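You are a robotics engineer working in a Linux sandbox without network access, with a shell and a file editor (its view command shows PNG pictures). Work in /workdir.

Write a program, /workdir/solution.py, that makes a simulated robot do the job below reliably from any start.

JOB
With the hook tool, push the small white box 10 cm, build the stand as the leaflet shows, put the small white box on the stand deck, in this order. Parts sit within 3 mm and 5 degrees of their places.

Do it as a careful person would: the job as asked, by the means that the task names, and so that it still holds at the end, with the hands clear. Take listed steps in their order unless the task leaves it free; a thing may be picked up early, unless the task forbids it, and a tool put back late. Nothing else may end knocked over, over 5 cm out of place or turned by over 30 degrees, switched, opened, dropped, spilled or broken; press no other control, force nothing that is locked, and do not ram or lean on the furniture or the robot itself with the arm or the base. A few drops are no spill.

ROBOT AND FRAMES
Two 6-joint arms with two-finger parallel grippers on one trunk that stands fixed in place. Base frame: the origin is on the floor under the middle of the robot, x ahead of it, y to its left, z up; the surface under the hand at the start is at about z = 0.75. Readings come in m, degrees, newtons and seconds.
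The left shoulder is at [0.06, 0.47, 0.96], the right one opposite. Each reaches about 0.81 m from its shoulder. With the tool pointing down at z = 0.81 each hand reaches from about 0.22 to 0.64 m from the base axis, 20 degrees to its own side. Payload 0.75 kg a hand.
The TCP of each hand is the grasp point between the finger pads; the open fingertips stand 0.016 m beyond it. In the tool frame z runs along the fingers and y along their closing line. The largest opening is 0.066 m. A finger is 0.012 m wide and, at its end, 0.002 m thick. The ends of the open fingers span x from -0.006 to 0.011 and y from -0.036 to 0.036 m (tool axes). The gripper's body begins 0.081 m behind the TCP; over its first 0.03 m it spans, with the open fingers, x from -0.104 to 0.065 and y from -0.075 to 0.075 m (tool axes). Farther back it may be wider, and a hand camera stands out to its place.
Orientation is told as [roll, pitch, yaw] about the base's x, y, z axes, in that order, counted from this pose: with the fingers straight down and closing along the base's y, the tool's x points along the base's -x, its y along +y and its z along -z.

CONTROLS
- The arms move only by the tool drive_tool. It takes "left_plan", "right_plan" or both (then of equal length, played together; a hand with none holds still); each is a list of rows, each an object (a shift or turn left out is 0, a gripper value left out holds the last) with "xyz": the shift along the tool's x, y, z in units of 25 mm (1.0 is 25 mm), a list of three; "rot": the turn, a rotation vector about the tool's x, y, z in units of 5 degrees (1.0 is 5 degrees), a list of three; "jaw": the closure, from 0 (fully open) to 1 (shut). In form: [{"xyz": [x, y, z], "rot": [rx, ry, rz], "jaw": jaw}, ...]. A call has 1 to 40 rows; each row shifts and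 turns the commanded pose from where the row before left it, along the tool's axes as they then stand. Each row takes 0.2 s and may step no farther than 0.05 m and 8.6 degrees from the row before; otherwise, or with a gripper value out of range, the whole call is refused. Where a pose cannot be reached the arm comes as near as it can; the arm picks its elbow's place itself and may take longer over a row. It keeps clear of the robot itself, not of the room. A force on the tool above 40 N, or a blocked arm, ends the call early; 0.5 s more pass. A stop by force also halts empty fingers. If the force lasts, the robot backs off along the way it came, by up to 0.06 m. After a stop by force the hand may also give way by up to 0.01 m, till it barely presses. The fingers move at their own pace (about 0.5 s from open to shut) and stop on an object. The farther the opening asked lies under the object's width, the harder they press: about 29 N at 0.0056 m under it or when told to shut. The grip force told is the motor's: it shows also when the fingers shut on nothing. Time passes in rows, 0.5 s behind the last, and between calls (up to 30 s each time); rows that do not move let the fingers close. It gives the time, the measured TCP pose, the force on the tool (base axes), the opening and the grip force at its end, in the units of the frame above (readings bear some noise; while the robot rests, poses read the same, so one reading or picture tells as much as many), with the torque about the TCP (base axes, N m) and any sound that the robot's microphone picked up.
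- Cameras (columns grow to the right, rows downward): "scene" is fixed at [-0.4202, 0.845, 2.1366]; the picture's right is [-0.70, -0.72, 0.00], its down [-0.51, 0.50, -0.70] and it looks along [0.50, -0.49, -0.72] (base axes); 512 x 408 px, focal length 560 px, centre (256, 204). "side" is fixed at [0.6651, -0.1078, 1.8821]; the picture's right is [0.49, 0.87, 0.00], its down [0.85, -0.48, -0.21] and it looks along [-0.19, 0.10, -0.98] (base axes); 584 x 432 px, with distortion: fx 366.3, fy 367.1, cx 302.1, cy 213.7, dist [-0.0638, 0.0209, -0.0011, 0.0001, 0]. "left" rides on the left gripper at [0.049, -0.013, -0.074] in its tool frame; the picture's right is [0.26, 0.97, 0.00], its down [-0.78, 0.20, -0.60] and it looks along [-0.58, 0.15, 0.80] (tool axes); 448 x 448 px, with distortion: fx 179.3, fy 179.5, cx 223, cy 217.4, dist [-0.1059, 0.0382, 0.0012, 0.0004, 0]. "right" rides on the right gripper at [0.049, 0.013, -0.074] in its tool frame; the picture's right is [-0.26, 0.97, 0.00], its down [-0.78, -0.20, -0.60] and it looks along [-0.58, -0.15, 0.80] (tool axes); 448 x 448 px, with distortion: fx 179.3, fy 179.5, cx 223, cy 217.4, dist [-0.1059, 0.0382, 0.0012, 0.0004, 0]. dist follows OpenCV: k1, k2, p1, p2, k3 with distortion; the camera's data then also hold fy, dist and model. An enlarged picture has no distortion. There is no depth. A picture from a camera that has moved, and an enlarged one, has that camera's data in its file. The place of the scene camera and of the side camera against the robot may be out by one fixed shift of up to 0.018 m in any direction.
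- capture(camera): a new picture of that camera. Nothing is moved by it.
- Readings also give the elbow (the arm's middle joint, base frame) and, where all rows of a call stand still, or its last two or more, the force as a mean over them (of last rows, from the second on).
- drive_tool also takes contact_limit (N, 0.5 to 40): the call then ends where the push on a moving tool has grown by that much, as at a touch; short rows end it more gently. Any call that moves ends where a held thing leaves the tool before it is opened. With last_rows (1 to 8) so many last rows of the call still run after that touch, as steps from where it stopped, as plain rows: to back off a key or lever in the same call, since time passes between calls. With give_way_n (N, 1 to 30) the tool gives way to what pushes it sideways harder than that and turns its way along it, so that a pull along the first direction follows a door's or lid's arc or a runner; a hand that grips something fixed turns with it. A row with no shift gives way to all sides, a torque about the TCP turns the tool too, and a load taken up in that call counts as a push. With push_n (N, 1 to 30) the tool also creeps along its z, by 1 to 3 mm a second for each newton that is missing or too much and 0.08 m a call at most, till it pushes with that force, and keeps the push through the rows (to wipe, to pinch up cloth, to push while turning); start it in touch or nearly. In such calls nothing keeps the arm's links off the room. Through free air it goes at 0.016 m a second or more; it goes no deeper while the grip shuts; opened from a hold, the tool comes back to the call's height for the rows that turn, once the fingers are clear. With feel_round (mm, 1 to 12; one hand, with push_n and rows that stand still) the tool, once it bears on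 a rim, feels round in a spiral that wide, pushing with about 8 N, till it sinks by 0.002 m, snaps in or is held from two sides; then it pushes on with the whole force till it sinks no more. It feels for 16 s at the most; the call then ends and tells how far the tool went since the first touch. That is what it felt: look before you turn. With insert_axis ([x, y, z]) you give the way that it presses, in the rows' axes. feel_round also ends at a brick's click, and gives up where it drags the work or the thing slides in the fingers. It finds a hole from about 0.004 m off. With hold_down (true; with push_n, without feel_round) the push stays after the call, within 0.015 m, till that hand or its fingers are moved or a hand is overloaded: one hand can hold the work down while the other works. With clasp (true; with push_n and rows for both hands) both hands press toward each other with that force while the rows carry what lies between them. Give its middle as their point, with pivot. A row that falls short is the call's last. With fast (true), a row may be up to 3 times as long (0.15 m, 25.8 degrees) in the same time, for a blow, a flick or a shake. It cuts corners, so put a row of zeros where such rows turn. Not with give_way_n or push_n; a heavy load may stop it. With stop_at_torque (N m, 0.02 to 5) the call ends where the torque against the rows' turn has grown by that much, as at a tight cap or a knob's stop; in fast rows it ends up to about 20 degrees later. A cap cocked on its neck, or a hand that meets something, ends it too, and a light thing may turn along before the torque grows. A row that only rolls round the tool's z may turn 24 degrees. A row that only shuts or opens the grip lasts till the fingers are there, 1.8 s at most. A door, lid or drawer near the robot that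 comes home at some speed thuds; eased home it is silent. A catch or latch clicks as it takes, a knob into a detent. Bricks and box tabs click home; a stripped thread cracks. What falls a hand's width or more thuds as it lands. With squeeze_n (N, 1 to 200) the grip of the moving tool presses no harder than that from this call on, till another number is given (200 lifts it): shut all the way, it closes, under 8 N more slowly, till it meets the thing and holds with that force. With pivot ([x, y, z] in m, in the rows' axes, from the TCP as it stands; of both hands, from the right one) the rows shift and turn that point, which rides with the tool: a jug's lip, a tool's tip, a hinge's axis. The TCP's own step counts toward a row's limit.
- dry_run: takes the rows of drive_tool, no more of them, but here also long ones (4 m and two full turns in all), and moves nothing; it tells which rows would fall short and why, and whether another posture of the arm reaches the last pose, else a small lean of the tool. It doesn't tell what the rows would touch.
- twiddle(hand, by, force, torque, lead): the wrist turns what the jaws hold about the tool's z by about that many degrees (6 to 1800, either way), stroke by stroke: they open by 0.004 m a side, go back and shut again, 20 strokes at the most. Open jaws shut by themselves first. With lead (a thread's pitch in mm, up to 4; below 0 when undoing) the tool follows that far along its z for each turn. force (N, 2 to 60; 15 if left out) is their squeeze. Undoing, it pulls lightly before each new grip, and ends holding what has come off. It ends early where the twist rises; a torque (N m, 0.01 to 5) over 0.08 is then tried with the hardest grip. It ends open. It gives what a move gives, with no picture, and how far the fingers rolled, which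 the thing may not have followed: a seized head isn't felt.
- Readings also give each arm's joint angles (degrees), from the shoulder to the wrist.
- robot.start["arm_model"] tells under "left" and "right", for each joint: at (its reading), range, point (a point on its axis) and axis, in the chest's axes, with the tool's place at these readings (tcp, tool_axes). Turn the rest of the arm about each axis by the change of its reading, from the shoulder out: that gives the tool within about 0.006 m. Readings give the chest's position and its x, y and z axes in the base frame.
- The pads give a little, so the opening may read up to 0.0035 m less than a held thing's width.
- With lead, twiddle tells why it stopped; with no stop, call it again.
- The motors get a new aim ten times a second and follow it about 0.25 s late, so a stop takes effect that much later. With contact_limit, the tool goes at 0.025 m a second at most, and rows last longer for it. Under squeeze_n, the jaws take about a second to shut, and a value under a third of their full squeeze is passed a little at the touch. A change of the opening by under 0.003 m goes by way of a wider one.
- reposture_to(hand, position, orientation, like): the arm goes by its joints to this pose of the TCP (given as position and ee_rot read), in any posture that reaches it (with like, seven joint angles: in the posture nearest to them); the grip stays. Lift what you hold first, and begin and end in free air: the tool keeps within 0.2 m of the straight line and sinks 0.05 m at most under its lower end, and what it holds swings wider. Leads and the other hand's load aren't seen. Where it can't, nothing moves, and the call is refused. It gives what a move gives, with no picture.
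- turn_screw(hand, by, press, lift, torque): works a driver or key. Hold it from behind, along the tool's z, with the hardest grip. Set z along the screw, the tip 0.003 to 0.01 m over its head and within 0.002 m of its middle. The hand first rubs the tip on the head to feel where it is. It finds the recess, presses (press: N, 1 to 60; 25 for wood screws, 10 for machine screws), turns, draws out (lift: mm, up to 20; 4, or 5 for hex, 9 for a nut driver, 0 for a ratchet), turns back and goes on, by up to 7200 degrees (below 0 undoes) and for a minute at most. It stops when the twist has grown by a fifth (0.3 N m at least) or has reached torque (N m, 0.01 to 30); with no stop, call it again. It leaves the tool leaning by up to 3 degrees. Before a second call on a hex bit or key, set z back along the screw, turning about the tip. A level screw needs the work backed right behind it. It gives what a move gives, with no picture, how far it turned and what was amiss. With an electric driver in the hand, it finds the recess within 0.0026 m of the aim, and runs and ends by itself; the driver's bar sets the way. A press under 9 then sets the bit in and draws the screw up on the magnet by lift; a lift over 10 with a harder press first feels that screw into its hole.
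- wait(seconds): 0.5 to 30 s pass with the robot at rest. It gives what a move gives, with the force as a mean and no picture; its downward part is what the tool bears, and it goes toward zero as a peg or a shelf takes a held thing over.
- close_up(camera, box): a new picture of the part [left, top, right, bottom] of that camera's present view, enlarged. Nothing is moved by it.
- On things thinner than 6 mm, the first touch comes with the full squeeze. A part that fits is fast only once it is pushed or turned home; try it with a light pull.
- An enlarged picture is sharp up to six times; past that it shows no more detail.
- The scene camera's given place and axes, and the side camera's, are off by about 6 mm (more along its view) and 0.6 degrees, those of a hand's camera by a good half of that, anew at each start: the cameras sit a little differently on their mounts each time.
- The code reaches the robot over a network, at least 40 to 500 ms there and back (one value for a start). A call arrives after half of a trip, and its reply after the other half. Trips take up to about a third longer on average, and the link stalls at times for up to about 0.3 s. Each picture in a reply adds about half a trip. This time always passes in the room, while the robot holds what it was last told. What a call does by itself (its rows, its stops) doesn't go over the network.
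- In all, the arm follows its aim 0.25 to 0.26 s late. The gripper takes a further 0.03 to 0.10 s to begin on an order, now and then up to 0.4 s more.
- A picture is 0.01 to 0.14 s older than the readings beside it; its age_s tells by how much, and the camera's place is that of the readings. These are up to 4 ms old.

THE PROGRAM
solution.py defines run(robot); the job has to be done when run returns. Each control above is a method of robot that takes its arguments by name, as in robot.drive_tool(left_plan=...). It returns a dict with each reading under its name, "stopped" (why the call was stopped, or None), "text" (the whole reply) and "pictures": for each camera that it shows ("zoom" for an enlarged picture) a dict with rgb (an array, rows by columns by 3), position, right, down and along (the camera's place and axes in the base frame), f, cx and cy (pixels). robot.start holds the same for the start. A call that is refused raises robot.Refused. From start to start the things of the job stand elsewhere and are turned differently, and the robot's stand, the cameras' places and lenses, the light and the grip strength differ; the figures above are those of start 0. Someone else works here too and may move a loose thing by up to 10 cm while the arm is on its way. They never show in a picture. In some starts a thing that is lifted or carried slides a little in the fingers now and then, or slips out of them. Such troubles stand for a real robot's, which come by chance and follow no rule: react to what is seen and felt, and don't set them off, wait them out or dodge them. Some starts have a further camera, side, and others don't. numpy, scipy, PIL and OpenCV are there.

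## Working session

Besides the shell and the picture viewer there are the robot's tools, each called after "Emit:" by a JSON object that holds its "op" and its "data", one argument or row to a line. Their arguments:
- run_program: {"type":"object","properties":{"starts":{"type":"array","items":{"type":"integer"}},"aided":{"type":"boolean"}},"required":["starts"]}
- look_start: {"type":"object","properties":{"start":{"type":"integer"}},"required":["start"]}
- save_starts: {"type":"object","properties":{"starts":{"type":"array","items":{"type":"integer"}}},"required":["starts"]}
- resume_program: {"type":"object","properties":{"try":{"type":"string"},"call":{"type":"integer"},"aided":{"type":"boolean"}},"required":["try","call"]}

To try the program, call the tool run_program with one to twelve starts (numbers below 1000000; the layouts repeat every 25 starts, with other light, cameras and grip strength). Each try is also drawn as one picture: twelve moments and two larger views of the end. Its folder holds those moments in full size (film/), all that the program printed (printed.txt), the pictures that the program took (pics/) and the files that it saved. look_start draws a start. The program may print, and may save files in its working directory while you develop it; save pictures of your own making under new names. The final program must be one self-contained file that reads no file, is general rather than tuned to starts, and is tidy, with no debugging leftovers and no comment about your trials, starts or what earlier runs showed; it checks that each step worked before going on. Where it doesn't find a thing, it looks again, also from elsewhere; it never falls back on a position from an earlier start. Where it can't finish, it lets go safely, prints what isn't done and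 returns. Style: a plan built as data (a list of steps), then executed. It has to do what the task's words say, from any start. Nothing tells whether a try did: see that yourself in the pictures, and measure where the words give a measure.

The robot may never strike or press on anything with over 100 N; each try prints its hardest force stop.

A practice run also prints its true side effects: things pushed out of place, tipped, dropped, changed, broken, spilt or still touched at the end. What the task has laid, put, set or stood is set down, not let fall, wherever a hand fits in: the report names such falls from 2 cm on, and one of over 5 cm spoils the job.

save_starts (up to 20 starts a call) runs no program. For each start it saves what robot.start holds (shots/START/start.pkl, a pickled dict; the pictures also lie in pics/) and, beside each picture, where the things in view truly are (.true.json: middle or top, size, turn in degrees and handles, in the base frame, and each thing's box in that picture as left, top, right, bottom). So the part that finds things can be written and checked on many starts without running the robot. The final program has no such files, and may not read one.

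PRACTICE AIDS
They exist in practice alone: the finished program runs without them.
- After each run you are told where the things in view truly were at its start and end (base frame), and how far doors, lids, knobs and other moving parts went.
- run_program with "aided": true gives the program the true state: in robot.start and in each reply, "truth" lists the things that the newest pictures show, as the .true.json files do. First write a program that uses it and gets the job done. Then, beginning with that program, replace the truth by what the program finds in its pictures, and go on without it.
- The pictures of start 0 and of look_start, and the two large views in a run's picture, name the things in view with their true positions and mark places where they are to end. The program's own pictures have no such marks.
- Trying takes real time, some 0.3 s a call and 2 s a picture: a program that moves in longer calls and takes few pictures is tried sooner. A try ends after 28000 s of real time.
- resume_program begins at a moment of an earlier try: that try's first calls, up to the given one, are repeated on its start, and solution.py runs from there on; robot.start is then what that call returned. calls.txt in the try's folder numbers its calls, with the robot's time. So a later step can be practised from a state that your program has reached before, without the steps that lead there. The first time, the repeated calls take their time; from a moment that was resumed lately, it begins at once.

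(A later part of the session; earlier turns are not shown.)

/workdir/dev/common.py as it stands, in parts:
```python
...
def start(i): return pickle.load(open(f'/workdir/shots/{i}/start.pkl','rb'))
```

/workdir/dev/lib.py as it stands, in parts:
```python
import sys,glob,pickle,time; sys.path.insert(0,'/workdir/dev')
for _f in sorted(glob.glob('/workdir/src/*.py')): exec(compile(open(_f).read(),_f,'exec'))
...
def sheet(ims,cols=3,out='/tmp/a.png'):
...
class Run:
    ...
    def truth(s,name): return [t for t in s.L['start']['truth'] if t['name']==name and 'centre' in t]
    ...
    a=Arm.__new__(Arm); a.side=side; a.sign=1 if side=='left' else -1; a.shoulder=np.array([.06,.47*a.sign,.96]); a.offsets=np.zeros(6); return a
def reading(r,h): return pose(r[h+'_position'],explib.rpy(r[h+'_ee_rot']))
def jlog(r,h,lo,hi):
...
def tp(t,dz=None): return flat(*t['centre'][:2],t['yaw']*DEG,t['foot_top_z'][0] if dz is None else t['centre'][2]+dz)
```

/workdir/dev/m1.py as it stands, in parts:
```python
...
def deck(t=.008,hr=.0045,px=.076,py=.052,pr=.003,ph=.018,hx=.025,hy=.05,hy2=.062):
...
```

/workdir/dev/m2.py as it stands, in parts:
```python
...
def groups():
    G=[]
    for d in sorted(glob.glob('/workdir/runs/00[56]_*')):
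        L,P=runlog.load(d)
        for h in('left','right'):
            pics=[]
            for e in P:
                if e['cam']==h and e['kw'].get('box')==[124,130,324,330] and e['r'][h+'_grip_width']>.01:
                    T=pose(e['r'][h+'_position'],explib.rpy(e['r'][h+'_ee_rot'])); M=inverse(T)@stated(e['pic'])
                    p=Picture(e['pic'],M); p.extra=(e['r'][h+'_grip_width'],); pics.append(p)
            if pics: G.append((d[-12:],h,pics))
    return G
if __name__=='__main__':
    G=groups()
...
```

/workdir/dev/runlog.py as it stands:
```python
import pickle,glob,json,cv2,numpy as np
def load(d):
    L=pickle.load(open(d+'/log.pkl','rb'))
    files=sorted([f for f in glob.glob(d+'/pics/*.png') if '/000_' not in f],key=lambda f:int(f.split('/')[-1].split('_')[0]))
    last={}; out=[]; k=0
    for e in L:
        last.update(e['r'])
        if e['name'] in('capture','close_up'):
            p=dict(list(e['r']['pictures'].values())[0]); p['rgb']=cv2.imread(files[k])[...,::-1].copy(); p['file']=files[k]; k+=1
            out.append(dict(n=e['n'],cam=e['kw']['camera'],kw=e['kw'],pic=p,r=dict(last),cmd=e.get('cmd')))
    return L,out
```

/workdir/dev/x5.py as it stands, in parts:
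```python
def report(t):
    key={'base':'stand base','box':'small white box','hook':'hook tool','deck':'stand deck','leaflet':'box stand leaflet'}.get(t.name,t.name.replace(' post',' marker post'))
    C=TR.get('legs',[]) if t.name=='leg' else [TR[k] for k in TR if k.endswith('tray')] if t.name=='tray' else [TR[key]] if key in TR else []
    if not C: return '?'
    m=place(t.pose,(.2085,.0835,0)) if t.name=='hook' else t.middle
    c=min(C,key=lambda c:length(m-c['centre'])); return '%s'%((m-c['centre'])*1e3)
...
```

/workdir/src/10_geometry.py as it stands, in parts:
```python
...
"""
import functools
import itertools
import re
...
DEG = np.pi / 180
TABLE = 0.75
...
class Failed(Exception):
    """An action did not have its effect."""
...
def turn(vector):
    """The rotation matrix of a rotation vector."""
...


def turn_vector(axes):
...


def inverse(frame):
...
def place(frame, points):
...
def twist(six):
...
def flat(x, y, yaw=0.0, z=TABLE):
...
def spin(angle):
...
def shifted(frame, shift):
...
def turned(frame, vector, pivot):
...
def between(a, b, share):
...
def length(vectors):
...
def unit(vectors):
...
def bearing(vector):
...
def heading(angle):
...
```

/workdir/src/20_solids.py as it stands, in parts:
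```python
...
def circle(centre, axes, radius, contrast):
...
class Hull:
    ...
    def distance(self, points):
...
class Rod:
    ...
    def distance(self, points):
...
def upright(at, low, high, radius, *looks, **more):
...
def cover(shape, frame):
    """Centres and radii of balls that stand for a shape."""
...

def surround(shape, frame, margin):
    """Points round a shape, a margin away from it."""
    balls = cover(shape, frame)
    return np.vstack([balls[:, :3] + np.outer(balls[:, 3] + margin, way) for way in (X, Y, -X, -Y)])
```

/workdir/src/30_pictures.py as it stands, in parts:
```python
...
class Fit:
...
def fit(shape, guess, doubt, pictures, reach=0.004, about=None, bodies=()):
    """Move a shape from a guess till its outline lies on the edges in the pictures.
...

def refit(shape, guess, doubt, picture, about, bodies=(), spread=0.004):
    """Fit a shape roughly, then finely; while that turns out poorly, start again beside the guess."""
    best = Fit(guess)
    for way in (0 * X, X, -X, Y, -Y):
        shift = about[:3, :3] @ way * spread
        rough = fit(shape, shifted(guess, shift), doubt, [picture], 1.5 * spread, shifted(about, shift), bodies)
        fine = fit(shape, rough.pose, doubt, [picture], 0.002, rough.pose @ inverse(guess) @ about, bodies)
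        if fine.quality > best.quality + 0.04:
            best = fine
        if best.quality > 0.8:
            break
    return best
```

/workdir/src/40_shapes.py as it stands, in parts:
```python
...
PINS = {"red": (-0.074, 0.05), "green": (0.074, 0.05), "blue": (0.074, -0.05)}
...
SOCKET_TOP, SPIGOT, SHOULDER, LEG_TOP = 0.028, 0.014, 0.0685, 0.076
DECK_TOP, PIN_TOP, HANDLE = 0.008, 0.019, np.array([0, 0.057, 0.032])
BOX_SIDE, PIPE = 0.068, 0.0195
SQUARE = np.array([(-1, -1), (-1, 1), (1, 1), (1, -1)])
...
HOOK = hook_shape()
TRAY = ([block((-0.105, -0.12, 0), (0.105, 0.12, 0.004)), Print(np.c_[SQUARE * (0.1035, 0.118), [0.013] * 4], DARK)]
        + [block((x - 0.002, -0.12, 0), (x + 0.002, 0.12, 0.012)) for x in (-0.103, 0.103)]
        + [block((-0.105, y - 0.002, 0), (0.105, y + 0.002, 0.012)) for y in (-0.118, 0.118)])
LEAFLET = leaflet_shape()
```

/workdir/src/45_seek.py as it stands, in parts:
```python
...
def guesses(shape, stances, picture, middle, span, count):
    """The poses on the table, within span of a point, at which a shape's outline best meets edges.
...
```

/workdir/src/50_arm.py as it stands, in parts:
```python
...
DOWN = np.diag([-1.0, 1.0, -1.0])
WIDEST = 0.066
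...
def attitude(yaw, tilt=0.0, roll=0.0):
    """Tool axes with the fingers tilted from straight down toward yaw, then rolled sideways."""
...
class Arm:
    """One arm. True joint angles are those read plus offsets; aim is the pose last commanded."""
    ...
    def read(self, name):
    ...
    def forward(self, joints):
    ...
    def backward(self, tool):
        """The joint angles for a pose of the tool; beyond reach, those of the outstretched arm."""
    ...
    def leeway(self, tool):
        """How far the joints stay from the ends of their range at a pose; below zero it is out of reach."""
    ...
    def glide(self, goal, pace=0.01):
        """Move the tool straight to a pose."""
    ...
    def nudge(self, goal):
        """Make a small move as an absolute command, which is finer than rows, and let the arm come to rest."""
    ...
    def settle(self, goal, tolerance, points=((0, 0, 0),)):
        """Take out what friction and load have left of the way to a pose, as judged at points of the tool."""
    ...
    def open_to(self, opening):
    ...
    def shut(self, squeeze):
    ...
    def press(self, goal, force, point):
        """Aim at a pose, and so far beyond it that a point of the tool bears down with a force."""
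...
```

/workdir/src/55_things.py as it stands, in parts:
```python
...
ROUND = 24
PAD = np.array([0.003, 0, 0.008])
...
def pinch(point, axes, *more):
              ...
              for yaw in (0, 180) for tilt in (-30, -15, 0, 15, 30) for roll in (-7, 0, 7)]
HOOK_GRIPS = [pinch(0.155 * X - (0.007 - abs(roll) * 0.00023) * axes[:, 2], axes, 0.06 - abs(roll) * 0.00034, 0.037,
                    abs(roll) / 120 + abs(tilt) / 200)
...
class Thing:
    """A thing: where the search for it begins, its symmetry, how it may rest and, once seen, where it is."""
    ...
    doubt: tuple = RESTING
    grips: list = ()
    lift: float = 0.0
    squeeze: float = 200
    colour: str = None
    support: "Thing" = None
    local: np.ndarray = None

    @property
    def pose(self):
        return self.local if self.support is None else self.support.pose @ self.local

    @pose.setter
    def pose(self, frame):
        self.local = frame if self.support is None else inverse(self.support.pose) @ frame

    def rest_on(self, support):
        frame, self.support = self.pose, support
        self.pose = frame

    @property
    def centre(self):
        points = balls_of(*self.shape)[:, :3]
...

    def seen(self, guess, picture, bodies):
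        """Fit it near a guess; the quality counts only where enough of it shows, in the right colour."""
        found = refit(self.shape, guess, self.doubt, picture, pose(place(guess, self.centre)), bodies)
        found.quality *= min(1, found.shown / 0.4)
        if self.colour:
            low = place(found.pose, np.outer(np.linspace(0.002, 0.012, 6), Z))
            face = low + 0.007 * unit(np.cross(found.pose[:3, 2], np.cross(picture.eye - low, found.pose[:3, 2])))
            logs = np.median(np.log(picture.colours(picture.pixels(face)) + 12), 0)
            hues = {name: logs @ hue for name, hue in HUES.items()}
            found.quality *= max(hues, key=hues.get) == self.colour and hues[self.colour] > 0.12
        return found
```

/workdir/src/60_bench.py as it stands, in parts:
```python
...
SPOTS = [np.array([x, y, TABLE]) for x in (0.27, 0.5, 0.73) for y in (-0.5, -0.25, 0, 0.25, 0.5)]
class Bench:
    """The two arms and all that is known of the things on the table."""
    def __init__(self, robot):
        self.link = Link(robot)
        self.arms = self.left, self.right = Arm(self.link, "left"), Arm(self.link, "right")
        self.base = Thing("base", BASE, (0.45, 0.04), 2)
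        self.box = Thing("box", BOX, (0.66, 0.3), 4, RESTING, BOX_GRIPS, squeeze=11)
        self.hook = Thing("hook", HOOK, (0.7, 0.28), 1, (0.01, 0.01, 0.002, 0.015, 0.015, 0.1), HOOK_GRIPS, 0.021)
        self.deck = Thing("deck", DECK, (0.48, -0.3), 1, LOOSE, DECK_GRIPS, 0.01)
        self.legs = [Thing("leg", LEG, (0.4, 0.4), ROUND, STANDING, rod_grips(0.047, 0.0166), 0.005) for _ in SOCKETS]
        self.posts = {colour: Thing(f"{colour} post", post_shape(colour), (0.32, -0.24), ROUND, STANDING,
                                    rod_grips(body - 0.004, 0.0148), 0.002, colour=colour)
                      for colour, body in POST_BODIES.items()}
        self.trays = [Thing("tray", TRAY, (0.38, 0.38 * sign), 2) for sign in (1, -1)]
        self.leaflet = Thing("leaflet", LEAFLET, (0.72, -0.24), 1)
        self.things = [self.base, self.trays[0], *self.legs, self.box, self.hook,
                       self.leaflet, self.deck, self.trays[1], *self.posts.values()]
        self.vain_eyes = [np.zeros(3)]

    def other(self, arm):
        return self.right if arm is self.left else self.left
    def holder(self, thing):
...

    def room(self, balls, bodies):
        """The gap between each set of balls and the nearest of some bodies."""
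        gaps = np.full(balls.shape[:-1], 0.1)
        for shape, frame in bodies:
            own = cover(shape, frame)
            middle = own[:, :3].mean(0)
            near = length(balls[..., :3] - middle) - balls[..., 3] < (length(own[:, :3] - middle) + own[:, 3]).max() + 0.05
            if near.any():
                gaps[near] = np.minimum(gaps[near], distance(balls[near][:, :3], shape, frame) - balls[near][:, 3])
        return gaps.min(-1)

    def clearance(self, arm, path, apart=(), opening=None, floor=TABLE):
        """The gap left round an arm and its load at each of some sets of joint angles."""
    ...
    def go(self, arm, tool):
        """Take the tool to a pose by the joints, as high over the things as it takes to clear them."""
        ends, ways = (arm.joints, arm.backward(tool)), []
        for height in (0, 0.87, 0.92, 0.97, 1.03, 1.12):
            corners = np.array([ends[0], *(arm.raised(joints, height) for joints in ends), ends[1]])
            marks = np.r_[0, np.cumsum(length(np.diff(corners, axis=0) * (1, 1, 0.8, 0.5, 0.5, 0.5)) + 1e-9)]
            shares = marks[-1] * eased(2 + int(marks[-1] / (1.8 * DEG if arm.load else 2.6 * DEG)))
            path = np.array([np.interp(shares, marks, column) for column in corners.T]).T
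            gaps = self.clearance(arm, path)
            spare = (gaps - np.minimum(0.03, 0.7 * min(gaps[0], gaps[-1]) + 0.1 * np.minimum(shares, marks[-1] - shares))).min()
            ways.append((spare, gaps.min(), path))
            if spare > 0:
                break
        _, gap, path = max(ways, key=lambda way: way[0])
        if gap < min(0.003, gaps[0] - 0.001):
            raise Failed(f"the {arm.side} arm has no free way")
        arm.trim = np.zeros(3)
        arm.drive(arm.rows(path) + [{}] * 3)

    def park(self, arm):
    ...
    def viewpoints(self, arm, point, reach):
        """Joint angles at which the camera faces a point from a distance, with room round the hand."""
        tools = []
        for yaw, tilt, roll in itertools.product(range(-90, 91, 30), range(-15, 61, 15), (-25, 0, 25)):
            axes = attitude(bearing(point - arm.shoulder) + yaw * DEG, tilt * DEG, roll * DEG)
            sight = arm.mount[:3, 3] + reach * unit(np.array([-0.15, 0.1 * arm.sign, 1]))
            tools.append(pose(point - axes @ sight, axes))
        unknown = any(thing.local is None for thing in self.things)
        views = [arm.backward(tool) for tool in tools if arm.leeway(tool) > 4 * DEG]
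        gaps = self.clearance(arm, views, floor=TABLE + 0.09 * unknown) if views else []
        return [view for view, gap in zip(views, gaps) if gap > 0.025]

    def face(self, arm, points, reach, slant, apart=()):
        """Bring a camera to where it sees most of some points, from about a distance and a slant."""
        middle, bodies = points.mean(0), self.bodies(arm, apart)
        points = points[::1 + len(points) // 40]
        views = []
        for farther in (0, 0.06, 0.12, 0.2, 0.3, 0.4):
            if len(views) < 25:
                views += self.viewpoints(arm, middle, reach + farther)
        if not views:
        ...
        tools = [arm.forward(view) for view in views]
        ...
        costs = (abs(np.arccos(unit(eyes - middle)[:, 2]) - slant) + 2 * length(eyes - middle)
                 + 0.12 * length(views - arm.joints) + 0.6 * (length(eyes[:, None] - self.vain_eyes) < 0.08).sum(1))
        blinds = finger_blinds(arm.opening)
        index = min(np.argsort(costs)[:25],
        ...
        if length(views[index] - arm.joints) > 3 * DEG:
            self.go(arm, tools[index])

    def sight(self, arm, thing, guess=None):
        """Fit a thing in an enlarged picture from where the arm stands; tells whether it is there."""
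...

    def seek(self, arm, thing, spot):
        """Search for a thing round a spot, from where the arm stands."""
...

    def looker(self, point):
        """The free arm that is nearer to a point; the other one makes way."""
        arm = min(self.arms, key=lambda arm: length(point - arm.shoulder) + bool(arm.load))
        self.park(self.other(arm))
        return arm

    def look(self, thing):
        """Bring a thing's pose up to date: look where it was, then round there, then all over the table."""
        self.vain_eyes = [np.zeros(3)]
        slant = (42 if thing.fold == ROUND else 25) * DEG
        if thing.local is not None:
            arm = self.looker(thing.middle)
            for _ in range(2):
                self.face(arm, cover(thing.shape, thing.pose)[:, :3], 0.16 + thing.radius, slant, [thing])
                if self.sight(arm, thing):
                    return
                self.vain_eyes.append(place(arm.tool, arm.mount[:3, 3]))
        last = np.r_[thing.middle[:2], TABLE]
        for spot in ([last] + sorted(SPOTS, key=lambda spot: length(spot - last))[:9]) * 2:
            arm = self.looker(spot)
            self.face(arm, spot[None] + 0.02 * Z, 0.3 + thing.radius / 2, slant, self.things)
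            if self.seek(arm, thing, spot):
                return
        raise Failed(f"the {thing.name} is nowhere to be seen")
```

View /tmp/a.png

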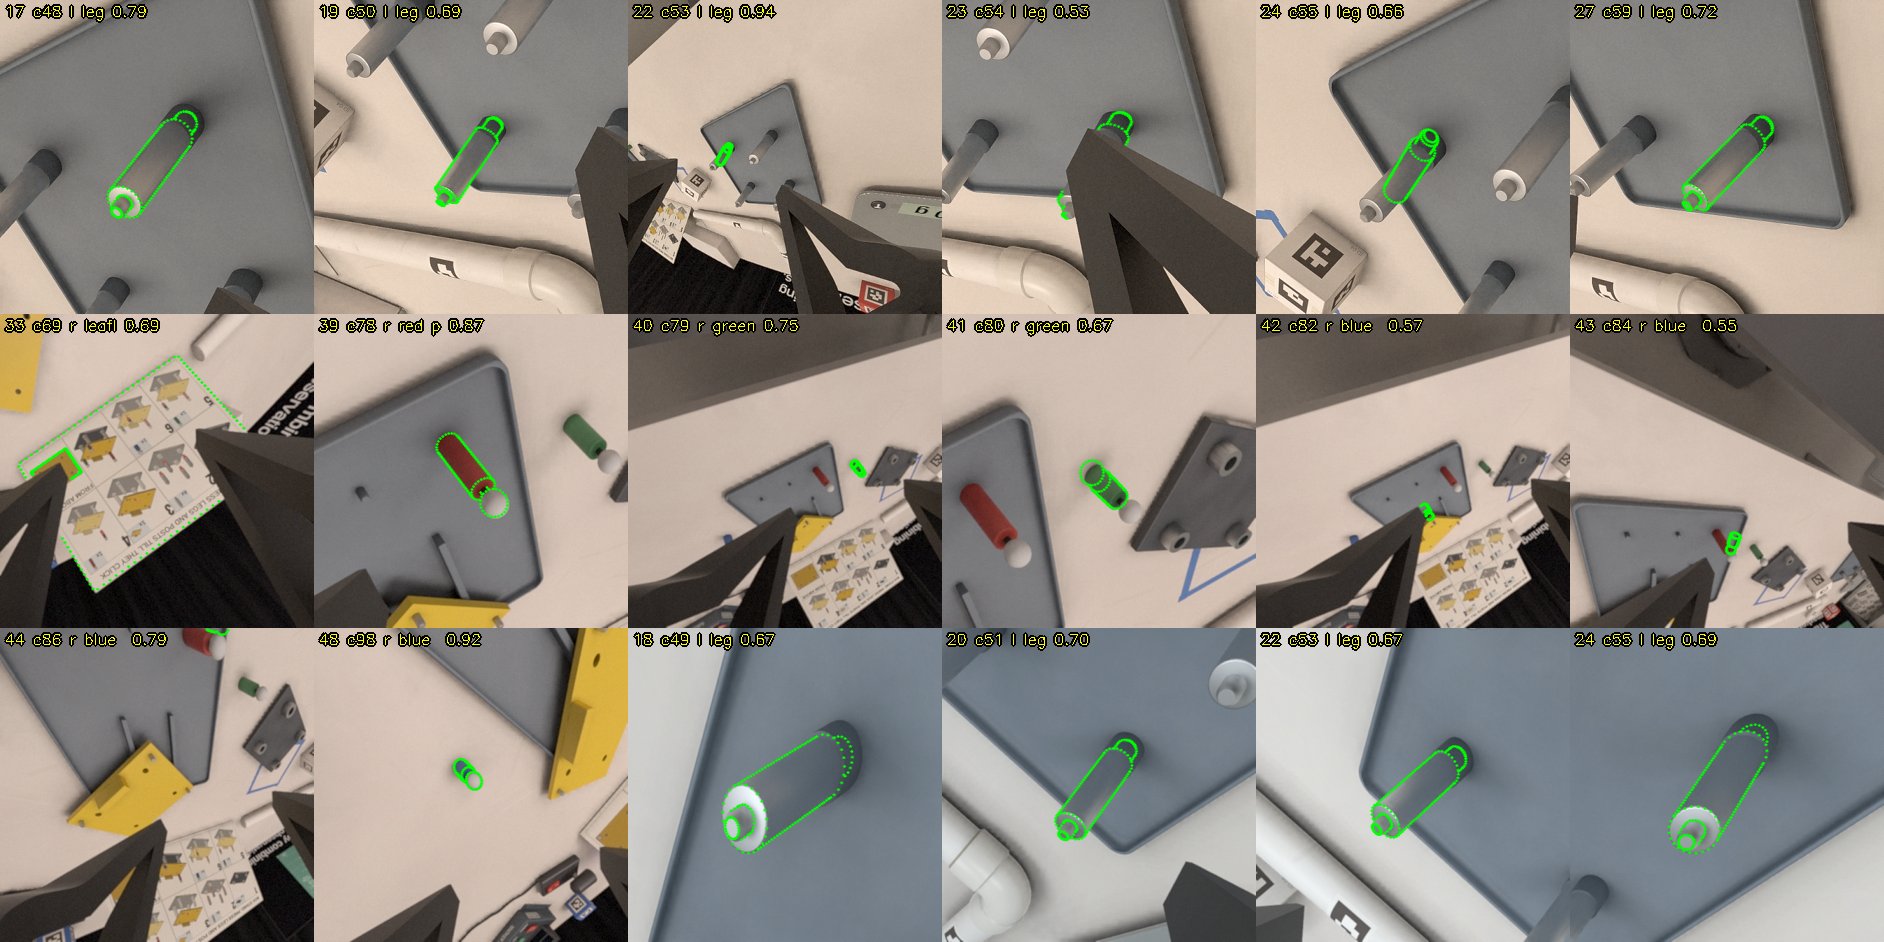

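```bash
cd /workdir && ls runs/013_start3/pics | sed 's/[0-9]*_//' | sort | uniq -c; ls -la --time-style=full-iso runs/013_start*/printed.txt; head -20 runs/013_start3/calls.txt | cut -c1-150; cat > /tmp/t.py <<'E'
import sys; sys.path.insert(0,'dev')
from lib import *
r=Run('013_start3')
for f in r.fits:
    if f['pics']==[40]: print(f['guess'][:3,3]*1e3,f['pose'][:3,3]*1e3,f['pose'][2,2].round(1),round(f['quality'],2))
E
python /tmp/t.py | head -12
```

```text
      1 left.json
      1 left.png
      1 right.json
      1 right.png
      1 scene.json
      1 scene.png
      1 side.json
      1 side.png
     50 zoom.json
     50 zoom.png
-rw-r--r-- 1 agent agent 514 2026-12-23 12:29:33.184640401 +0000 runs/013_start12/printed.txt
-rw-r--r-- 1 agent agent 519 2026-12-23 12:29:41.500640027 +0000 runs/013_start2/printed.txt
-rw-r--r-- 1 agent agent 533 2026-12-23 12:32:09.824633366 +0000 runs/013_start3/printed.txt
1 8.0 s drive_tool
2 8.8 s reposture_to
3 17.0 s drive_tool
4 17.8 s reposture_to
5 26.5 s drive_tool
6 27.8 s drive_tool
7 27.9 s close_up
8 37.6 s drive_tool
9 37.7 s close_up
10 46.6 s drive_tool
11 49.3 s drive_tool
12 49.4 s close_up
13 57.5 s drive_tool
14 57.5 s close_up
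15 65.1 s drive_tool
16 65.2 s close_up
17 74.0 s drive_tool
18 76.0 s drive_tool
19 76.0 s close_up
20 84.7 s drive_tool
[410.00 -180.00 752.00] [409.60 -179.18 752.06] 1.0 0.52
[409.60 -179.18 752.06] [409.54 -179.07 751.94] 1.0 0.51
[414.00 -180.00 752.00] [411.52 -180.90 751.61] 1.0 0.53
[411.52 -180.90 751.61] [411.65 -180.99 751.36] 1.0 0.52
[406.00 -180.00 752.00] [409.18 -179.34 752.35] 1.0 0.52
[409.18 -179.34 752.35] [409.18 -179.24 752.24] 1.0 0.52
[410.00 -176.00 752.00] [409.73 -179.06 751.91] 1.0 0.51
[409.73 -179.06 751.91] [409.63 -178.94 751.79] 1.0 0.51
[410.00 -184.00 752.00] [410.95 -181.33 752.01] 1.0 0.53
[410.95 -181.33 752.01] [411.25 -181.30 751.78] 1.0 0.52
[392.50 -192.50 752.00] [394.95 -192.07 752.29] 1.0 0.31
[394.95 -192.07 752.29] [394.89 -192.36 752.27] 1.0 0.3
```

```bash
cd /workdir && python - <<'E'
p='src/30_pictures.py'; s=open(p).read()
s=s[:s.index('def refit(')]+'''def refit(shape, guess, doubt, picture, about, bodies=(), tries=13):
    """Fit a shape roughly, then finely; while that turns out poorly, start again beside the guess."""
    steps = [step for step in np.diag(doubt) / 2 if step @ ([1] * 3 + [0.04] * 3) > 0.0018]
    best = Fit(guess)
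    for step in ([np.zeros(6)] + [sign * step for step in steps for sign in (1, -1)])[:tries]:
        found = Fit(about @ twist(step) @ inverse(about) @ guess)
        for reach in (0.006, 0.002):
            found = fit(shape, found.pose, doubt, [picture], reach, found.pose @ inverse(guess) @ about, bodies)
        if found.quality > best.quality + 0.04:
            best = found
        if best.quality > 0.8:
            break
    return best
'''
open(p,'w').write(s)
p='src/40_shapes.py'; s=open(p).read()
s=s.replace('LEAFLET = ','LEG_TRAY = TRAY + [upright(at, 0.004, 0.02, 0.0105) for at in SQUARE * (0.052, 0.055)]\nLEAFLET = ')
open(p,'w').write(s)
p='src/55_things.py'; s=open(p).read()
s=s.replace('def seen(self, guess, picture, bodies):','def seen(self, guess, picture, bodies, **options):').replace('self.centre)), bodies)','self.centre)), bodies, **options)')
open(p,'w').write(s)
p='src/60_bench.py'; s=open(p).read()
s=s.replace('[Thing("tray", TRAY, (0.38, 0.38 * sign), 2) for sign in (1, -1)]','[Thing("tray", LEG_TRAY, (0.38, 0.38), 2), Thing("tray", TRAY, (0.38, -0.38), 2)]')
s=s.replace('1.8 * DEG if arm.load else 2.6 * DEG','2.8 * DEG if arm.load else 4.2 * DEG')
a=s.index('    def room('); b=s.index('    def go(')
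s=s[:a]+'''    def gaps(self, arm, path, apart=(), opening=None, floor=TABLE):
        """The gaps from an arm and its load to each body and to the table, at each set of joint angles."""
        balls = [arm.balls(joints, opening) for joints in path]
        if arm.load and arm.load not in apart:
            balls = [np.vstack([own, cover(arm.load.shape, arm.forward(joints) @ arm.hold)])
                     for own, joints in zip(balls, path)]
        balls = np.array(balls)
        return np.c_[gaps_to(balls, self.bodies(arm, apart)), (balls[..., 2] - balls[..., 3]).min(1) - floor]

    def room(self, thing, frames, apart=()):
        """The gap from a thing to the nearest other thing, at each of some poses."""
        bodies = [(other.shape, other.pose) for other in self.things if other not in (thing, *apart)]
        return gaps_to(np.array([cover(thing.shape, frame) for frame in frames]), bodies).min(1)

'''+s[b:]
s=s.replace('gaps = self.clearance(arm, path)','gaps = self.gaps(arm, path).min(1)').replace('self.clearance(arm, views, floor=TABLE + 0.09 * unknown)','self.gaps(arm, views, floor=TABLE + 0.09 * unknown).min(1)')
s=s.replace('''                 + 0.12 * length(views - arm.joints) + 0.6 * (length(eyes[:, None] - self.vain_eyes) < 0.08).sum(1))''','''                 + 0.12 * length(views - arm.joints)
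                 + sum(0.6 * (unit(eyes - middle) @ unit(eye - middle) > np.cos(25 * DEG)) for eye in used))''')
s=s.replace('def face(self, arm, points, reach, slant, apart=()):','def face(self, arm, points, reach, slant, apart, used):').replace('''from about a distance and a slant."""''','''from about a distance and a slant.

        It shuns the directions of the eyes in used, and adds its own.
        """''').replace('''            self.go(arm, tools[index])
''','''            self.go(arm, tools[index])
        used.append(eyes[index])
''').replace('''        self.vain_eyes = [np.zeros(3)]

''','\n')
a=s.index('    def seek(')
s=s[:a]+'''    def looker(self, point):
        """The free arm that is nearer to a point; the other one makes way."""
        arm = min(self.arms, key=lambda arm: length(point - arm.shoulder) + 0.3 * length(point - arm.tool[:3, 3])
                  + bool(arm.load))
        self.park(self.other(arm))
        return arm

    def view(self, thing, guess, used):
        """Go and see whether a thing is about at a pose."""
        arm = self.looker(place(guess, thing.centre))
        self.face(arm, cover(thing.shape, guess)[:, :3], 0.16 + thing.radius, thing.slant, [thing], used)
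        return self.sight(arm, thing, guess)

    def seek(self, thing, spot, used):
        """Go and search round a spot; returns the poses at which a thing seems to be."""
        arm, span = self.looker(spot), 0.15
        ring = spot + span * np.array([heading(angle * DEG) for angle in range(0, 360, 30)])
        self.face(arm, np.vstack([ring, (ring + spot) / 2]), 0.3 + thing.radius / 2, thing.slant, self.things, used)
        picture = arm.picture(np.vstack([ring + (ring - spot) * 4 * thing.radius, ring + thing.radius * Z]))
        bodies, poses = self.bodies(arm, [thing]), []
        twins = [body for body in bodies if body[0] is thing.shape]
        for stance in thing.stances:
            fits = [thing.seen(guess, picture, bodies, tries=1)
                    for guess in guesses(thing.shape, [stance], picture, spot, span, 8)
                    if all(distance(place(guess, thing.centre), *twin) > 0.005 for twin in twins)]
            fits.sort(key=lambda found: -found.quality)
            poses += [found.pose for found in fits[:1] if found.quality > (0.42 if thing.colour else 0.55)]
        return poses

    def look(self, thing):
        """Bring a thing's pose up to date: look where it was, then round there, then all over the table."""
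        used = []
        if thing.local is not None and any(self.view(thing, thing.pose, used) for _ in range(2)):
            return
        last, used = np.r_[thing.middle[:2], TABLE], []
        for spot in ([last] + sorted(SPOTS, key=lambda spot: length(spot - last))[:9]) * 2:
            if any(self.view(thing, guess, used[-1:]) for guess in self.seek(thing, spot, used)):
                return
        raise Failed(f"the {thing.name} is nowhere to be seen")
'''
open(p,'w').write(s)
p='src/55_things.py'; s=open(p).read()
s=s.replace('''    @property
    def spins''','''    @property
    def slant(self):
        """How far from straight above it is seen best."""
        return (42 if self.fold == ROUND else 25) * DEG

    @property
    def spins''')
open(p,'w').write(s)
p='src/20_solids.py'; s=open(p).read()
s=s.replace('''def surround(''','''def gaps_to(balls, bodies):
    """The gap from each set of balls to each body, as far as it is under 5 cm."""
    gaps = np.full((len(bodies), *balls.shape[:-1]), 0.05)
    for row, body in zip(gaps, bodies):
        own = cover(*body)
        middle = own[:, :3].mean(0)
        near = length(balls[..., :3] - middle) - balls[..., 3] < (length(own[:, :3] - middle) + own[:, 3]).max() + 0.05
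        row[near] = np.minimum(0.05, distance(balls[near][:, :3], *body) - balls[near][:, 3])
    return gaps.min(-1).T


def surround(''')
open(p,'w').write(s)
E
cat > src/70_handle.py <<'E'


# ---------------------------------------------------------------- taking and putting

IN_HAND = (0.006, 0.0006, 0.006, 0.1, 0.2, 0.03)
PECKS = 0.0012 * np.array([(0, 0, 0), (0, 0, 0), X, -X, Y, -Y, X + Y, -X - Y, X - Y, Y - X])


def approach(tool, grip):
    """The poses by which the open hand comes to a grip: above it, beside it and on it."""
    beside = tool @ pose(grip.entry * X)
    return beside @ pose(-0.045 * Z), beside, tool


def merits(bench, arm, paths, apart, opening):
    """How well an arm can pass through each of some equally long lists of poses; -inf where it can't."""
    leeways = np.array([min(map(arm.leeway, path)) for path in paths])
    result, open_ways = np.full(len(paths), -np.inf), np.flatnonzero(leeways > 0)
    if len(open_ways):
        joints = np.array([[arm.backward(tool) for tool in paths[index]] for index in open_ways])
        gaps = bench.gaps(arm, joints.reshape(-1, 6), [*apart, bench.other(arm)], opening)
        gaps = gaps.reshape(*joints.shape[:2], -1).min(1)
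        merit = (np.minimum(leeways[open_ways], 25 * DEG) - 40 * np.maximum(0.012 - gaps, 0).sum(1)
                 - abs(joints[:, -1]) @ (0, 0, 0, 0.1, 0, 0.04))
        result[open_ways] = np.where(gaps.min(1) > -0.001, merit, -np.inf)
    return result


def ways(bench, thing, frames):
    """For each arm and grip that can hold a thing at one of some poses: the merit and the best tool pose."""
    found = {}
    for arm, grip in itertools.product(bench.arms, thing.grips):
        tools = [frame @ turning @ grip.tool for frame in frames for turning in thing.spins]
        merit = merits(bench, arm, [approach(tool, grip) for tool in tools], [thing, arm.load], grip.opening) - grip.cost / 2
        if merit.max() > -np.inf:
            found[arm, grip] = merit.max(), tools[merit.argmax()]
    return found


def places(bench, thing, near):
    """Poses at which a thing lies free, tilted as at the pose near; those that move it least come first."""
    middle, steps = place(near, thing.centre), np.arange(-10, 11) ** 2 * np.sign(np.arange(-10, 11)) * 0.002
    steps = steps + np.arange(-10, 11) * 0.015
    moves = sorted(itertools.product(steps, steps, np.arange(-180, 180, 12) * DEG),
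                   key=lambda move: length(move * np.array([1, 1, thing.radius / 2])))
    for first in range(0, len(moves), 100):
        frames = [shifted(turned(near, yaw * Z, middle), (x, y, 0)) for x, y, yaw in moves[first:first + 100]]
        for frame, gap in zip(frames, bench.room(thing, frames)):
            points = cover(thing.shape, frame)[:, :2]
            if gap > 0.012 and ((points > FIELD[0]) & (points < FIELD[1])).all():
                yield frame


def check_hold(bench, arm):
    """See how the load sits in the fingers."""
    thing = arm.load
    if abs(arm.opening - arm.grip.width) > 0.006:
        raise Failed(f"the {thing.name} isn't between the fingers")
    guess = arm.tool @ arm.hold
    picture = arm.picture(surround(thing.shape, guess, 0.012))
    found = refit(thing.shape, guess, IN_HAND, picture, arm.tool @ pose(PAD), bench.bodies(arm))
    if found.quality > 0.5:
        arm.hold = inverse(arm.tool) @ found.pose
    thing.pose = arm.tool @ arm.hold
    return found.quality > 0.5


def take(bench, arm, thing, grip, tool):
    """Shut a hand on a thing, after a last look at it from close by."""
    hold = inverse(tool) @ thing.pose
    bench.park(bench.other(arm))
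    arm.open_to(WIDEST)
    bench.go(arm, approach(tool, grip)[0])
    if not bench.sight(arm, thing):
        raise Failed(f"the {thing.name} isn't where it was")
    _, beside, tool = approach(thing.pose @ inverse(hold), grip)
    arm.open_to(grip.opening)
    arm.glide(beside @ pose(-0.004 * Z), 0.006)
    arm.settle(beside, 0.001)
    if grip.entry:
        arm.nudge(tool)
    arm.load, arm.grip, arm.hold = thing, grip, shifted(hold, place(inverse(arm.tool), tool[:3, 3]) * (1, 0, 1))
    thing.rest_on(None)
    arm.shut(thing.squeeze)
    if abs(arm.opening - grip.width) > 0.006:
        raise Failed(f"the fingers have missed the {thing.name}")


def lift(bench, arm):
    """Draw the load straight up out of its place."""
    arm.glide(shifted(arm.tool, 0.03 * Z), 0.004)
    check_hold(bench, arm)


def release(arm):
    """Open the fingers and take them away from the load."""
    thing, grip = arm.load, arm.grip
    thing.pose, arm.load = arm.tool @ arm.hold, None
    above, beside, _ = approach(arm.tool, grip)
    arm.open_to(grip.opening)
    if grip.entry:
        arm.glide(beside, 0.004)
    arm.glide(above, 0.006)
    arm.open_to(WIDEST)


def fetch(bench, thing, goals):
    """Take up a thing so that it can be brought to one of some poses, if need be after setting it down elsewhere."""
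    if bench.holder(thing):
        return bench.holder(thing)
    bench.look(thing)
    picks, puts = ways(bench, thing, [thing.pose]), ways(bench, thing, goals)
    if not picks or not puts:
        raise Failed(f"no hand can reach the {thing.name}" + (" at its place" if picks else ""))
    if not picks.keys() & puts.keys():
        stops = itertools.islice(places(bench, thing, thing.pose), 0, None, 7)
        stop = next((stop for stop in itertools.islice(stops, 300) for keys in [ways(bench, thing, [stop]).keys()]
                     if keys & picks.keys() and keys & puts.keys()), None)
        if stop is None:
            raise Failed(f"no grip takes the {thing.name} to its place")
        lay(bench, fetch(bench, thing, [stop]), [stop])
        return fetch(bench, thing, goals)
    arm, grip = max(picks.keys() & puts.keys(), key=lambda key: picks[key][0] + puts[key][0])
    take(bench, arm, thing, grip, picks[arm, grip][1])
    lift(bench, arm)
    return arm


def best_goal(bench, arm, goals):
    """The one of some poses, or of their turns that look alike, to which an arm brings its load best."""
    frames = [goal @ turning for goal in goals for turning in arm.load.spins]
    paths = [approach(frame @ inverse(arm.hold), arm.grip) for frame in frames]
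    merit = merits(bench, arm, paths, [arm.load], arm.grip.opening)
    if merit.max() == -np.inf:
        raise Failed(f"the {arm.load.name} can't be brought to its place as it is held")
    return frames[merit.argmax()]


def lay(bench, arm, goals):
    """Set the load down at one of some poses."""
    goal = best_goal(bench, arm, goals)
    bench.park(bench.other(arm))
    bench.go(arm, shifted(goal, 0.025 * Z) @ inverse(arm.hold))
    check_hold(bench, arm)
    tool = goal @ inverse(arm.hold)
    arm.glide(shifted(tool, 0.006 * Z), 0.004)
    arm.settle(shifted(tool, 0.004 * Z), 0.001)
    arm.glide(shifted(tool, -0.002 * Z), 0.002)
    release(arm)


def seat(bench, thing, support, homes, depth, forces):
    """Put a part on at one of its homes on a support, where it sinks by a depth, and press it till it clicks."""
    arm = fetch(bench, thing, [support.pose @ home for home in homes])
    home = inverse(support.pose) @ best_goal(bench, arm, [support.pose @ home for home in homes])

    def tool(height, offset=0.0):
        return shifted(support.pose @ home, height * Z + offset) @ inverse(arm.hold)

    bench.park(bench.other(arm))
    bench.go(arm, tool(depth + 0.03))
    for offset in PECKS:
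        arm.glide(tool(depth + 0.007), 0.005)
        arm.nudge(tool(depth + 0.005))
        check_hold(bench, arm)
        bench.sight(arm, support)
        feet = place(arm.hold, np.c_[SOCKETS, [0] * 4] * (thing.fold == 1))
        arm.settle(tool(depth + 0.002, offset), 0.0005, feet)
        arm.glide(tool(depth - 0.006, offset), 0.002)
        print(thing.name, "peck", (place(inverse(support.pose @ home), (arm.tool @ arm.hold)[:3, 3])) * 1e3)
        if (arm.tool - tool(depth - 0.003))[2, 3] < 0:
            break
    else:
        arm.glide(tool(depth + 0.03))
        raise Failed(f"the {thing.name} doesn't go on")
    bench.link.sounds.clear()
    arm.glide(tool(0), 0.002)
    for force in forces:
        if not bench.link.sounds:
            arm.press(tool(0), force, (support.pose @ home)[:3, 3])
            print(force, (place(inverse(support.pose @ home), (arm.tool @ arm.hold)[:3, 3])) * 1e3)
    arm.press(arm.tool, 2, (support.pose @ home)[:3, 3])
    release(arm)
    thing.support, thing.local = support, home
E
cat > src/80_job.py <<'E'


# ---------------------------------------------------------------- the steps of the job

PUSH = 0.103
CONTACTS = [flat(0, 0.135, yaw * DEG, 0) for yaw in (0, 180)] + [flat(0.385, 0, yaw * DEG, 0) for yaw in (90, -90)]


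def survey(bench):
    for thing in bench.things:
        if thing.local is None:
            bench.look(thing)
    bench.hook_home = bench.hook.pose


def strokes(bench, origin):
    """Ways to push the box till it is PUSH from origin: a merit and the hook's poses above, before, midway and after."""
    box, hook, found = bench.box, bench.hook, []
    middle = box.pose[:3, 3]
    gone = middle - origin
    for skew in np.arange(0, 360, 15) * DEG:
        yaw = bearing(box.pose[:, 0]) + skew
        way, corner = heading(yaw), abs(np.sin(2 * skew))
        left = np.sqrt(max(0, (gone @ way) ** 2 - gone @ gone + PUSH ** 2)) - gone @ way
        track = [flat(*(middle + share * left * way)[:2], yaw) for share in (0.3, 0.6, 1)]
        gap = bench.room(box, track, [hook]).min() - 0.015 * corner
        if gap < 0.003:
            continue
        with absent(bench, hook):
            grips = max((merit for merit, _ in ways(bench, box, track[-1:]).values()), default=-np.inf)
        merit = grips - 0.5 * corner + 20 * min(gap, 0.02) - 10 * left
        for contact, lean, slope, height in itertools.product(CONTACTS, range(-24, 25, 8), (-12, 0, 12), (0.03, 0.04)):
            tilted = pose(axes=turn(slope * DEG * X) @ turn(lean * DEG * Y)) @ inverse(contact)
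            touch = flat(*(middle - (BOX_SIDE / 2 + PIPE) * way)[:2], yaw, TABLE + height) @ tilted
            balls = cover(HOOK, touch)
            if merit > -np.inf and (balls[:, 2] - balls[:, 3]).min() > TABLE + 0.004:
                back = -(0.018 + 0.014 * corner) * way
                found.append((merit - (abs(lean) + 2 * abs(slope)) / 150 - 10 * height,
                              [shifted(touch, shift) for shift in (back + 0.07 * Z, back, left / 2 * way, left * way)]))
    return found


@contextlib.contextmanager
def absent(bench, thing):
    """Plan as if a thing weren't there."""
    frame, thing.pose = thing.pose, pose(9 * Z)
    yield
    thing.pose = frame


def best_stroke(bench, origin, holds):
    """The best of the ways to push, and the best of some holds for it; a hold has an arm, a pose and a merit."""
    options = strokes(bench, origin)
    frames = [frame for _, stroke in options for frame in stroke]
    room = bench.room(bench.hook, frames, [bench.box]).reshape(-1, 4).min(1) if options else []
    options = [(merit + 30 * min(gap, 0.02), stroke) for (merit, stroke), gap in zip(options, room) if gap > 0.004]
    best = (-np.inf, None, None)
    for key, (arm, hold, ease) in holds.items():
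        paths = [[frame @ inverse(hold) for frame in stroke] for _, stroke in options]
        reach = merits(bench, arm, paths, [bench.hook, bench.box], 2 * PIPE)
        best = max([best] + [(ease + own + merit, key, stroke) for own, (merit, stroke) in zip(reach, options)],
                   key=lambda option: option[0])
    if best[1] is None:
        raise Failed("there is no free way to push the box")
    return best[1:]


def push_box(bench):
    box, hook = bench.box, bench.hook
    if not bench.holder(hook):
        bench.look(hook)
        picks = ways(bench, hook, [hook.pose])
        holds = {(arm, grip): (arm, inverse(grip.tool), merit) for (arm, grip), (merit, _) in picks.items()}
        (arm, grip), _ = best_stroke(bench, box.pose[:3, 3], holds)
        take(bench, arm, hook, grip, picks[arm, grip][1])
        lift(bench, arm)
    arm = bench.holder(hook)
    bench.look(box)
    origin = box.pose[:3, 3]
    for _ in range(4):
        _, stroke = best_stroke(bench, origin, {arm: (arm, arm.hold, 0)})
        bench.park(bench.other(arm))
        bench.go(arm, stroke[0] @ inverse(arm.hold))
        check_hold(bench, arm)
        above, before, _, after = (frame @ inverse(arm.hold) for frame in stroke)
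        arm.glide(above)
        arm.glide(shifted(before, 0.01 * Z))
        arm.settle(before, 0.002)
        arm.glide(after, 0.004)
        arm.settle(after, 0.002)
        back = between(after, before, 0.015 / length((after - before)[:3, 3]))
        arm.glide(back)
        arm.glide(shifted(back, 0.07 * Z))
        bench.look(box)
        print("pushed", length(box.pose[:3, 3] - origin))
        if length(box.pose[:3, 3] - origin) > PUSH - 0.003:
            return
    raise Failed("the box doesn't go far enough")


def lay_hook(bench):
    """Lay the hook down as near to its home as it leaves the box free to be gripped."""
    hook, box = bench.hook, bench.box
    arm = bench.holder(hook)
    with absent(bench, hook):
        free = max(merit for merit, _ in ways(bench, box, [box.pose]).values())
    for frame in places(bench, hook, bench.hook_home):
        hook.pose = frame
        if (merits(bench, arm, [approach(frame @ inverse(arm.hold), arm.grip)], [hook], arm.grip.opening) > -np.inf
                and any(merit > free - 0.15 for merit, _ in ways(bench, box, [box.pose]).values())):
            return lay(bench, arm, [frame])
    raise Failed("there is no room for the hook")


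def return_hook(bench):
    hook, home = bench.hook, bench.hook_home
    for _ in range(2):
        if length(hook.middle - place(home, hook.centre)) < 0.03 and length(turn_vector(inverse(home) @ hook.pose)) < 10 * DEG:
            return
        lay(bench, fetch(bench, hook, [home]), [home])
        bench.look(hook)
    raise Failed("the hook isn't back at its place")


def farness(bench, point):
    return max(length((point - arm.shoulder)[:2]) for arm in bench.arms)


def draw_base(bench):
    """Draw the base by its leading socket to a free place that both hands reach."""
    base = bench.base
    for _ in range(4):
        bench.look(base)
        middle = base.pose[:3, 3]
        if farness(bench, middle) < 0.555:
            return
        options = []
        for x, y in itertools.product(np.arange(0.22, 0.4, 0.02), np.arange(-0.08, 0.081, 0.02)):
            shift = np.array([x, y, TABLE]) - middle
            track = [shifted(base.pose, share * shift) @ spin(share * yaw * DEG)
                     for share in np.linspace(0.2, 1, 5) for yaw in (-35, 0, 35)]
            options.append((8 * min(bench.room(base, track).min(), 0.03) - 4 * max(farness(bench, middle + shift), 0.53)
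                            - 0.1 * length(shift), shift))
        shift = max(options, key=lambda option: option[0])[1]
        options = []
        for arm in bench.arms:
            tools = [base.pose @ grip.tool for grip in SOCKET_GRIPS]
            paths = [(*approach(tool, grip), shifted(tool, shift)) for tool, grip in zip(tools, SOCKET_GRIPS)]
            options += [(merit - grip.cost + 10 * (tool[:3, 3] - middle) @ unit(shift), arm, grip, tool)
                        for merit, grip, tool in zip(merits(bench, arm, paths, [base], 0.045), SOCKET_GRIPS, tools)]
        merit, arm, grip, tool = max(options, key=lambda option: option[0])
        if merit == -np.inf:
            raise Failed("no hand can reach the base")
        take(bench, arm, base, grip, tool)
        arm.glide(shifted(arm.tool, shift - 0.002 * Z), 0.007)
        release(arm)
    raise Failed("the base doesn't come within reach")


def fit_leg(bench, index):
    base = bench.base
    taken = [leg.local[:2, 3] for leg in bench.legs if leg.support]
    homes = [pose((*socket, SOCKET_TOP - SPIGOT)) for socket in SOCKETS if all(length(at - socket) > 0.01 for at in taken)]
    home = max(homes, key=lambda home: length((base.pose @ home)[:3, 3] - bench.left.shoulder))
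    seat(bench, bench.legs[index], base, [home], SPIGOT, (4, 8, 12, 18))


def fit_deck(bench):
    homes = [flat(0, 0, yaw, SOCKET_TOP - SPIGOT + SHOULDER) for yaw in (0, np.pi)]
    seat(bench, bench.deck, bench.base, homes, LEG_TOP - SHOULDER, (2,))
    bench.look(bench.deck)


def fit_post(bench, colour):
    seat(bench, bench.posts[colour], bench.deck, [pose((*PINS[colour], DECK_TOP))], PIN_TOP - DECK_TOP, (2, 4, 6, 8, 11))


def put_box(bench):
    goals = [bench.deck.pose @ pose((0, -0.004, DECK_TOP))]
    lay(bench, fetch(bench, bench.box, goals), goals)


def clear_hands(bench):
    for arm in bench.arms:
        bench.park(arm)
E
python - <<'E'
p='/workdir/src/10_geometry.py'; s=open(p).read(); s=s.replace('import functools\n','import contextlib\nimport functools\n'); open(p,'w').write(s)
p='/workdir/src/60_bench.py'; s=open(p).read(); s=s.replace('SPOTS = ','FIELD = np.array([(0.18, -0.55), (0.95, 0.53)])\nSPOTS = ',1); open(p,'w').write(s)
p='/workdir/src/55_things.py'; s=open(p).read(); s=s.replace('HOOK_GRIPS = ','''SOCKET_GRIPS = [pinch(np.r_[socket, SOCKET_TOP - 0.004], attitude(yaw * DEG, tilt * DEG), 0.045, 0.021, tilt / 200)
                for socket in SOCKETS for yaw in range(0, 360, 20) for tilt in (10, 25, 40)]
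HOOK_GRIPS = ''',1); open(p,'w').write(s)
E
cat > dev/fake.py <<'E'
"""Kinematic-only run of the job on true layouts."""
import sys; sys.path.insert(0,'/workdir/dev')
import lib; from lib import *
from common import truth,start
import traceback
class Robot:
    class Refused(Exception): pass
    def __init__(s,i): s.start=start(i); s.rows=0
def setread(a,T):
    R=a.link.readings; R[a.side+'_position']=T[:3,3]; R[a.side+'_ee_rot']=Rotation.from_matrix(T[:3,:3]@DOWN).as_euler('xyz',True)
def drive(a,rows,**k):
    a.link.robot.rows+=len(rows); setread(a,a.aim)
    for r in rows:
        if 'jaw' in r: a.link.readings[a.side+'_grip_width']=a.grip.width if r['jaw']==1 else WIDEST*(1-r['jaw'])
Arm.drive=drive; Arm.lag=lambda a,j:0; Arm.strain=lambda *a:0; Arm.nudge=lambda a,g:(setattr(a,'aim',g),setread(a,g)); Arm.anchor=lambda a:0
Bench.sight=lambda *a:True
def ch(b,a): a.load.pose=a.tool@a.hold; return True
lib.check_hold=ch; lib.print=lambda *a:0
def make(i):
    T=truth(i); b=Bench(Robot(i))
    b.base.pose=tp(T['stand base']); b.box.pose=tp(T['small white box']); b.hook.pose=tp(T['hook tool'],0)@pose((-.2085,-.0835,0)); b.deck.pose=tp(T['stand deck'],-.016)
    for l,t in zip(b.legs,T['legs']): l.pose=tp(t)
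    for c,p in b.posts.items():
        t=T.get(c+' marker post',dict(centre=[.3,-.5+.05*len(c),.77],yaw=0,foot_top_z=[.75],tilt=0)); p.pose=tp(t)
        if t['tilt']>60: p.pose=flat(*t['centre'][:2],float(__import__('os').environ.get('LY',140))*DEG,.758)@pose(axes=turn(90*DEG*Y))@pose(-p.centre)
    b.trays[0].pose=tp(T['leg tray']); b.trays[1].pose=tp(T['deck tray']) if 'deck tray' in T else flat(.38,-.36,-np.pi/2)
    h=b.hook.pose; b.leaflet.pose=tp(T['box stand leaflet'])@pose((0,-.094,0)) if 'box stand leaflet' in T else flat(.68,place(h,(.44,0,0))[1]-.26,-np.pi/2)
    b.hook_home=b.hook.pose
    return b
def paint(im,b,things,col):
    P=lambda p:tuple(map(int,(190-p[1]*280,280-p[0]*280)))
    for t in things:
        for q in cover(t.shape,t.pose) if isinstance(t,Thing) else cover(*t): cv2.circle(im,P(q),max(1,int(q[3]*280)),col,-1)
def desc(a,g):
    return '%s%d'%(a.side[0],(a.load.grips or SOCKET_GRIPS).index(g))
if __name__=='__main__':
  for i in map(int,sys.argv[1:]):
    b=make(i); im=np.full((240,380,3),255,np.uint8); paint(im,b,b.things,(200,200,200)); out=[]; t0=time.time()
    def tk(b,a,t,g,tool,f=take): f(b,a,t,g,tool); out.append('%s:%s/%d'%(t.name[:4],desc(a,g),a.leeway(a.tool)/DEG))
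    def rl(a,f=release): out[-1]+='>%d'%(a.leeway(a.tool)/DEG); f(a)
    def bs(b,o,h,f=best_stroke):
        r=f(b,o,h)
        if len(h)==1 and b.holder(b.hook):
            s=r[1]; w=unit((s[3]-s[1])[:3,3]); paint(im,b,[(HOOK,s[1])],(255,180,120)); b.next=flat(*(o+PUSH*w)[:2],bearing(w))
        return r
    def st(a,*k,f=Arm.settle if not hasattr(Arm,'_s') else Arm._s):
        Arm._s=f; f(a,*k)
        if getattr(b,'next',None) is not None: b.box.pose=b.next; b.next=None
    lib.take,lib.release,lib.best_stroke,Arm.settle=tk,rl,bs,st
    try:
        clear_hands(b); push_box(b); paint(im,b,[b.box],(0,0,255)); lay_hook(b); paint(im,b,[b.hook],(0,160,0)); draw_base(b); paint(im,b,[b.base],(0,0,0))
        for k in range(4): fit_leg(b,k)
        fit_deck(b)
        for c in PINS: fit_post(b,c)
        put_box(b); return_hook(b); clear_hands(b)
    except Failed as e: out.append('FAILED %s @%s'%(e,[f.name for f in traceback.extract_tb(e.__traceback__)][1:]))
    print(i,'%.0fs rows %d'%(time.time()-t0,b.link.robot.rows),' '.join(out),flush=True); cv2.putText(im,str(i),(5,20),0,.6,(0,0,0)); cv2.imwrite('/tmp/f%02d.png'%i,im)
E
cat > dev/fakeall.sh <<'E'
cd /workdir; export OMP_NUM_THREADS=1 OPENBLAS_NUM_THREADS=1
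python dev/fake.py $(seq 0 2 24) > /tmp/o0 2>&1 & python dev/fake.py $(seq 1 2 24) > /tmp/o1 2>&1; wait; cat /tmp/o0 /tmp/o1 | sort -n
python -c "
import sys; sys.path.insert(0,'dev')
from lib import *
sheet([cv2.imread('/tmp/f%02d.png'%i) for i in range(25)],5)"
E
time python dev/fake.py 4 0
```

```text
4 11s rows 2164 hook:l11/17>26 base:l111/24>24 leg:l0/29>25 leg:l1/25>28 leg:l1/24>32 leg:l1/25>25 deck:r25/24>27 red :r0/30>21 gree:l0/33>28 blue:r0/20>30 FAILED no hand can reach the box @['put_box', 'fetch']
0 13s rows 2303 hook:l31/2>2 base:l96/18>23 leg:l0/26>25 leg:l1/24>24 leg:l1/24>31 leg:l1/25>28 deck:r7/21>30 red :r0/30>24 gree:r1/24>33 blue:r0/26>30 box:l0/6>36
real	0m23.780s
user	0m23.846s
sys	0m0.060s
```

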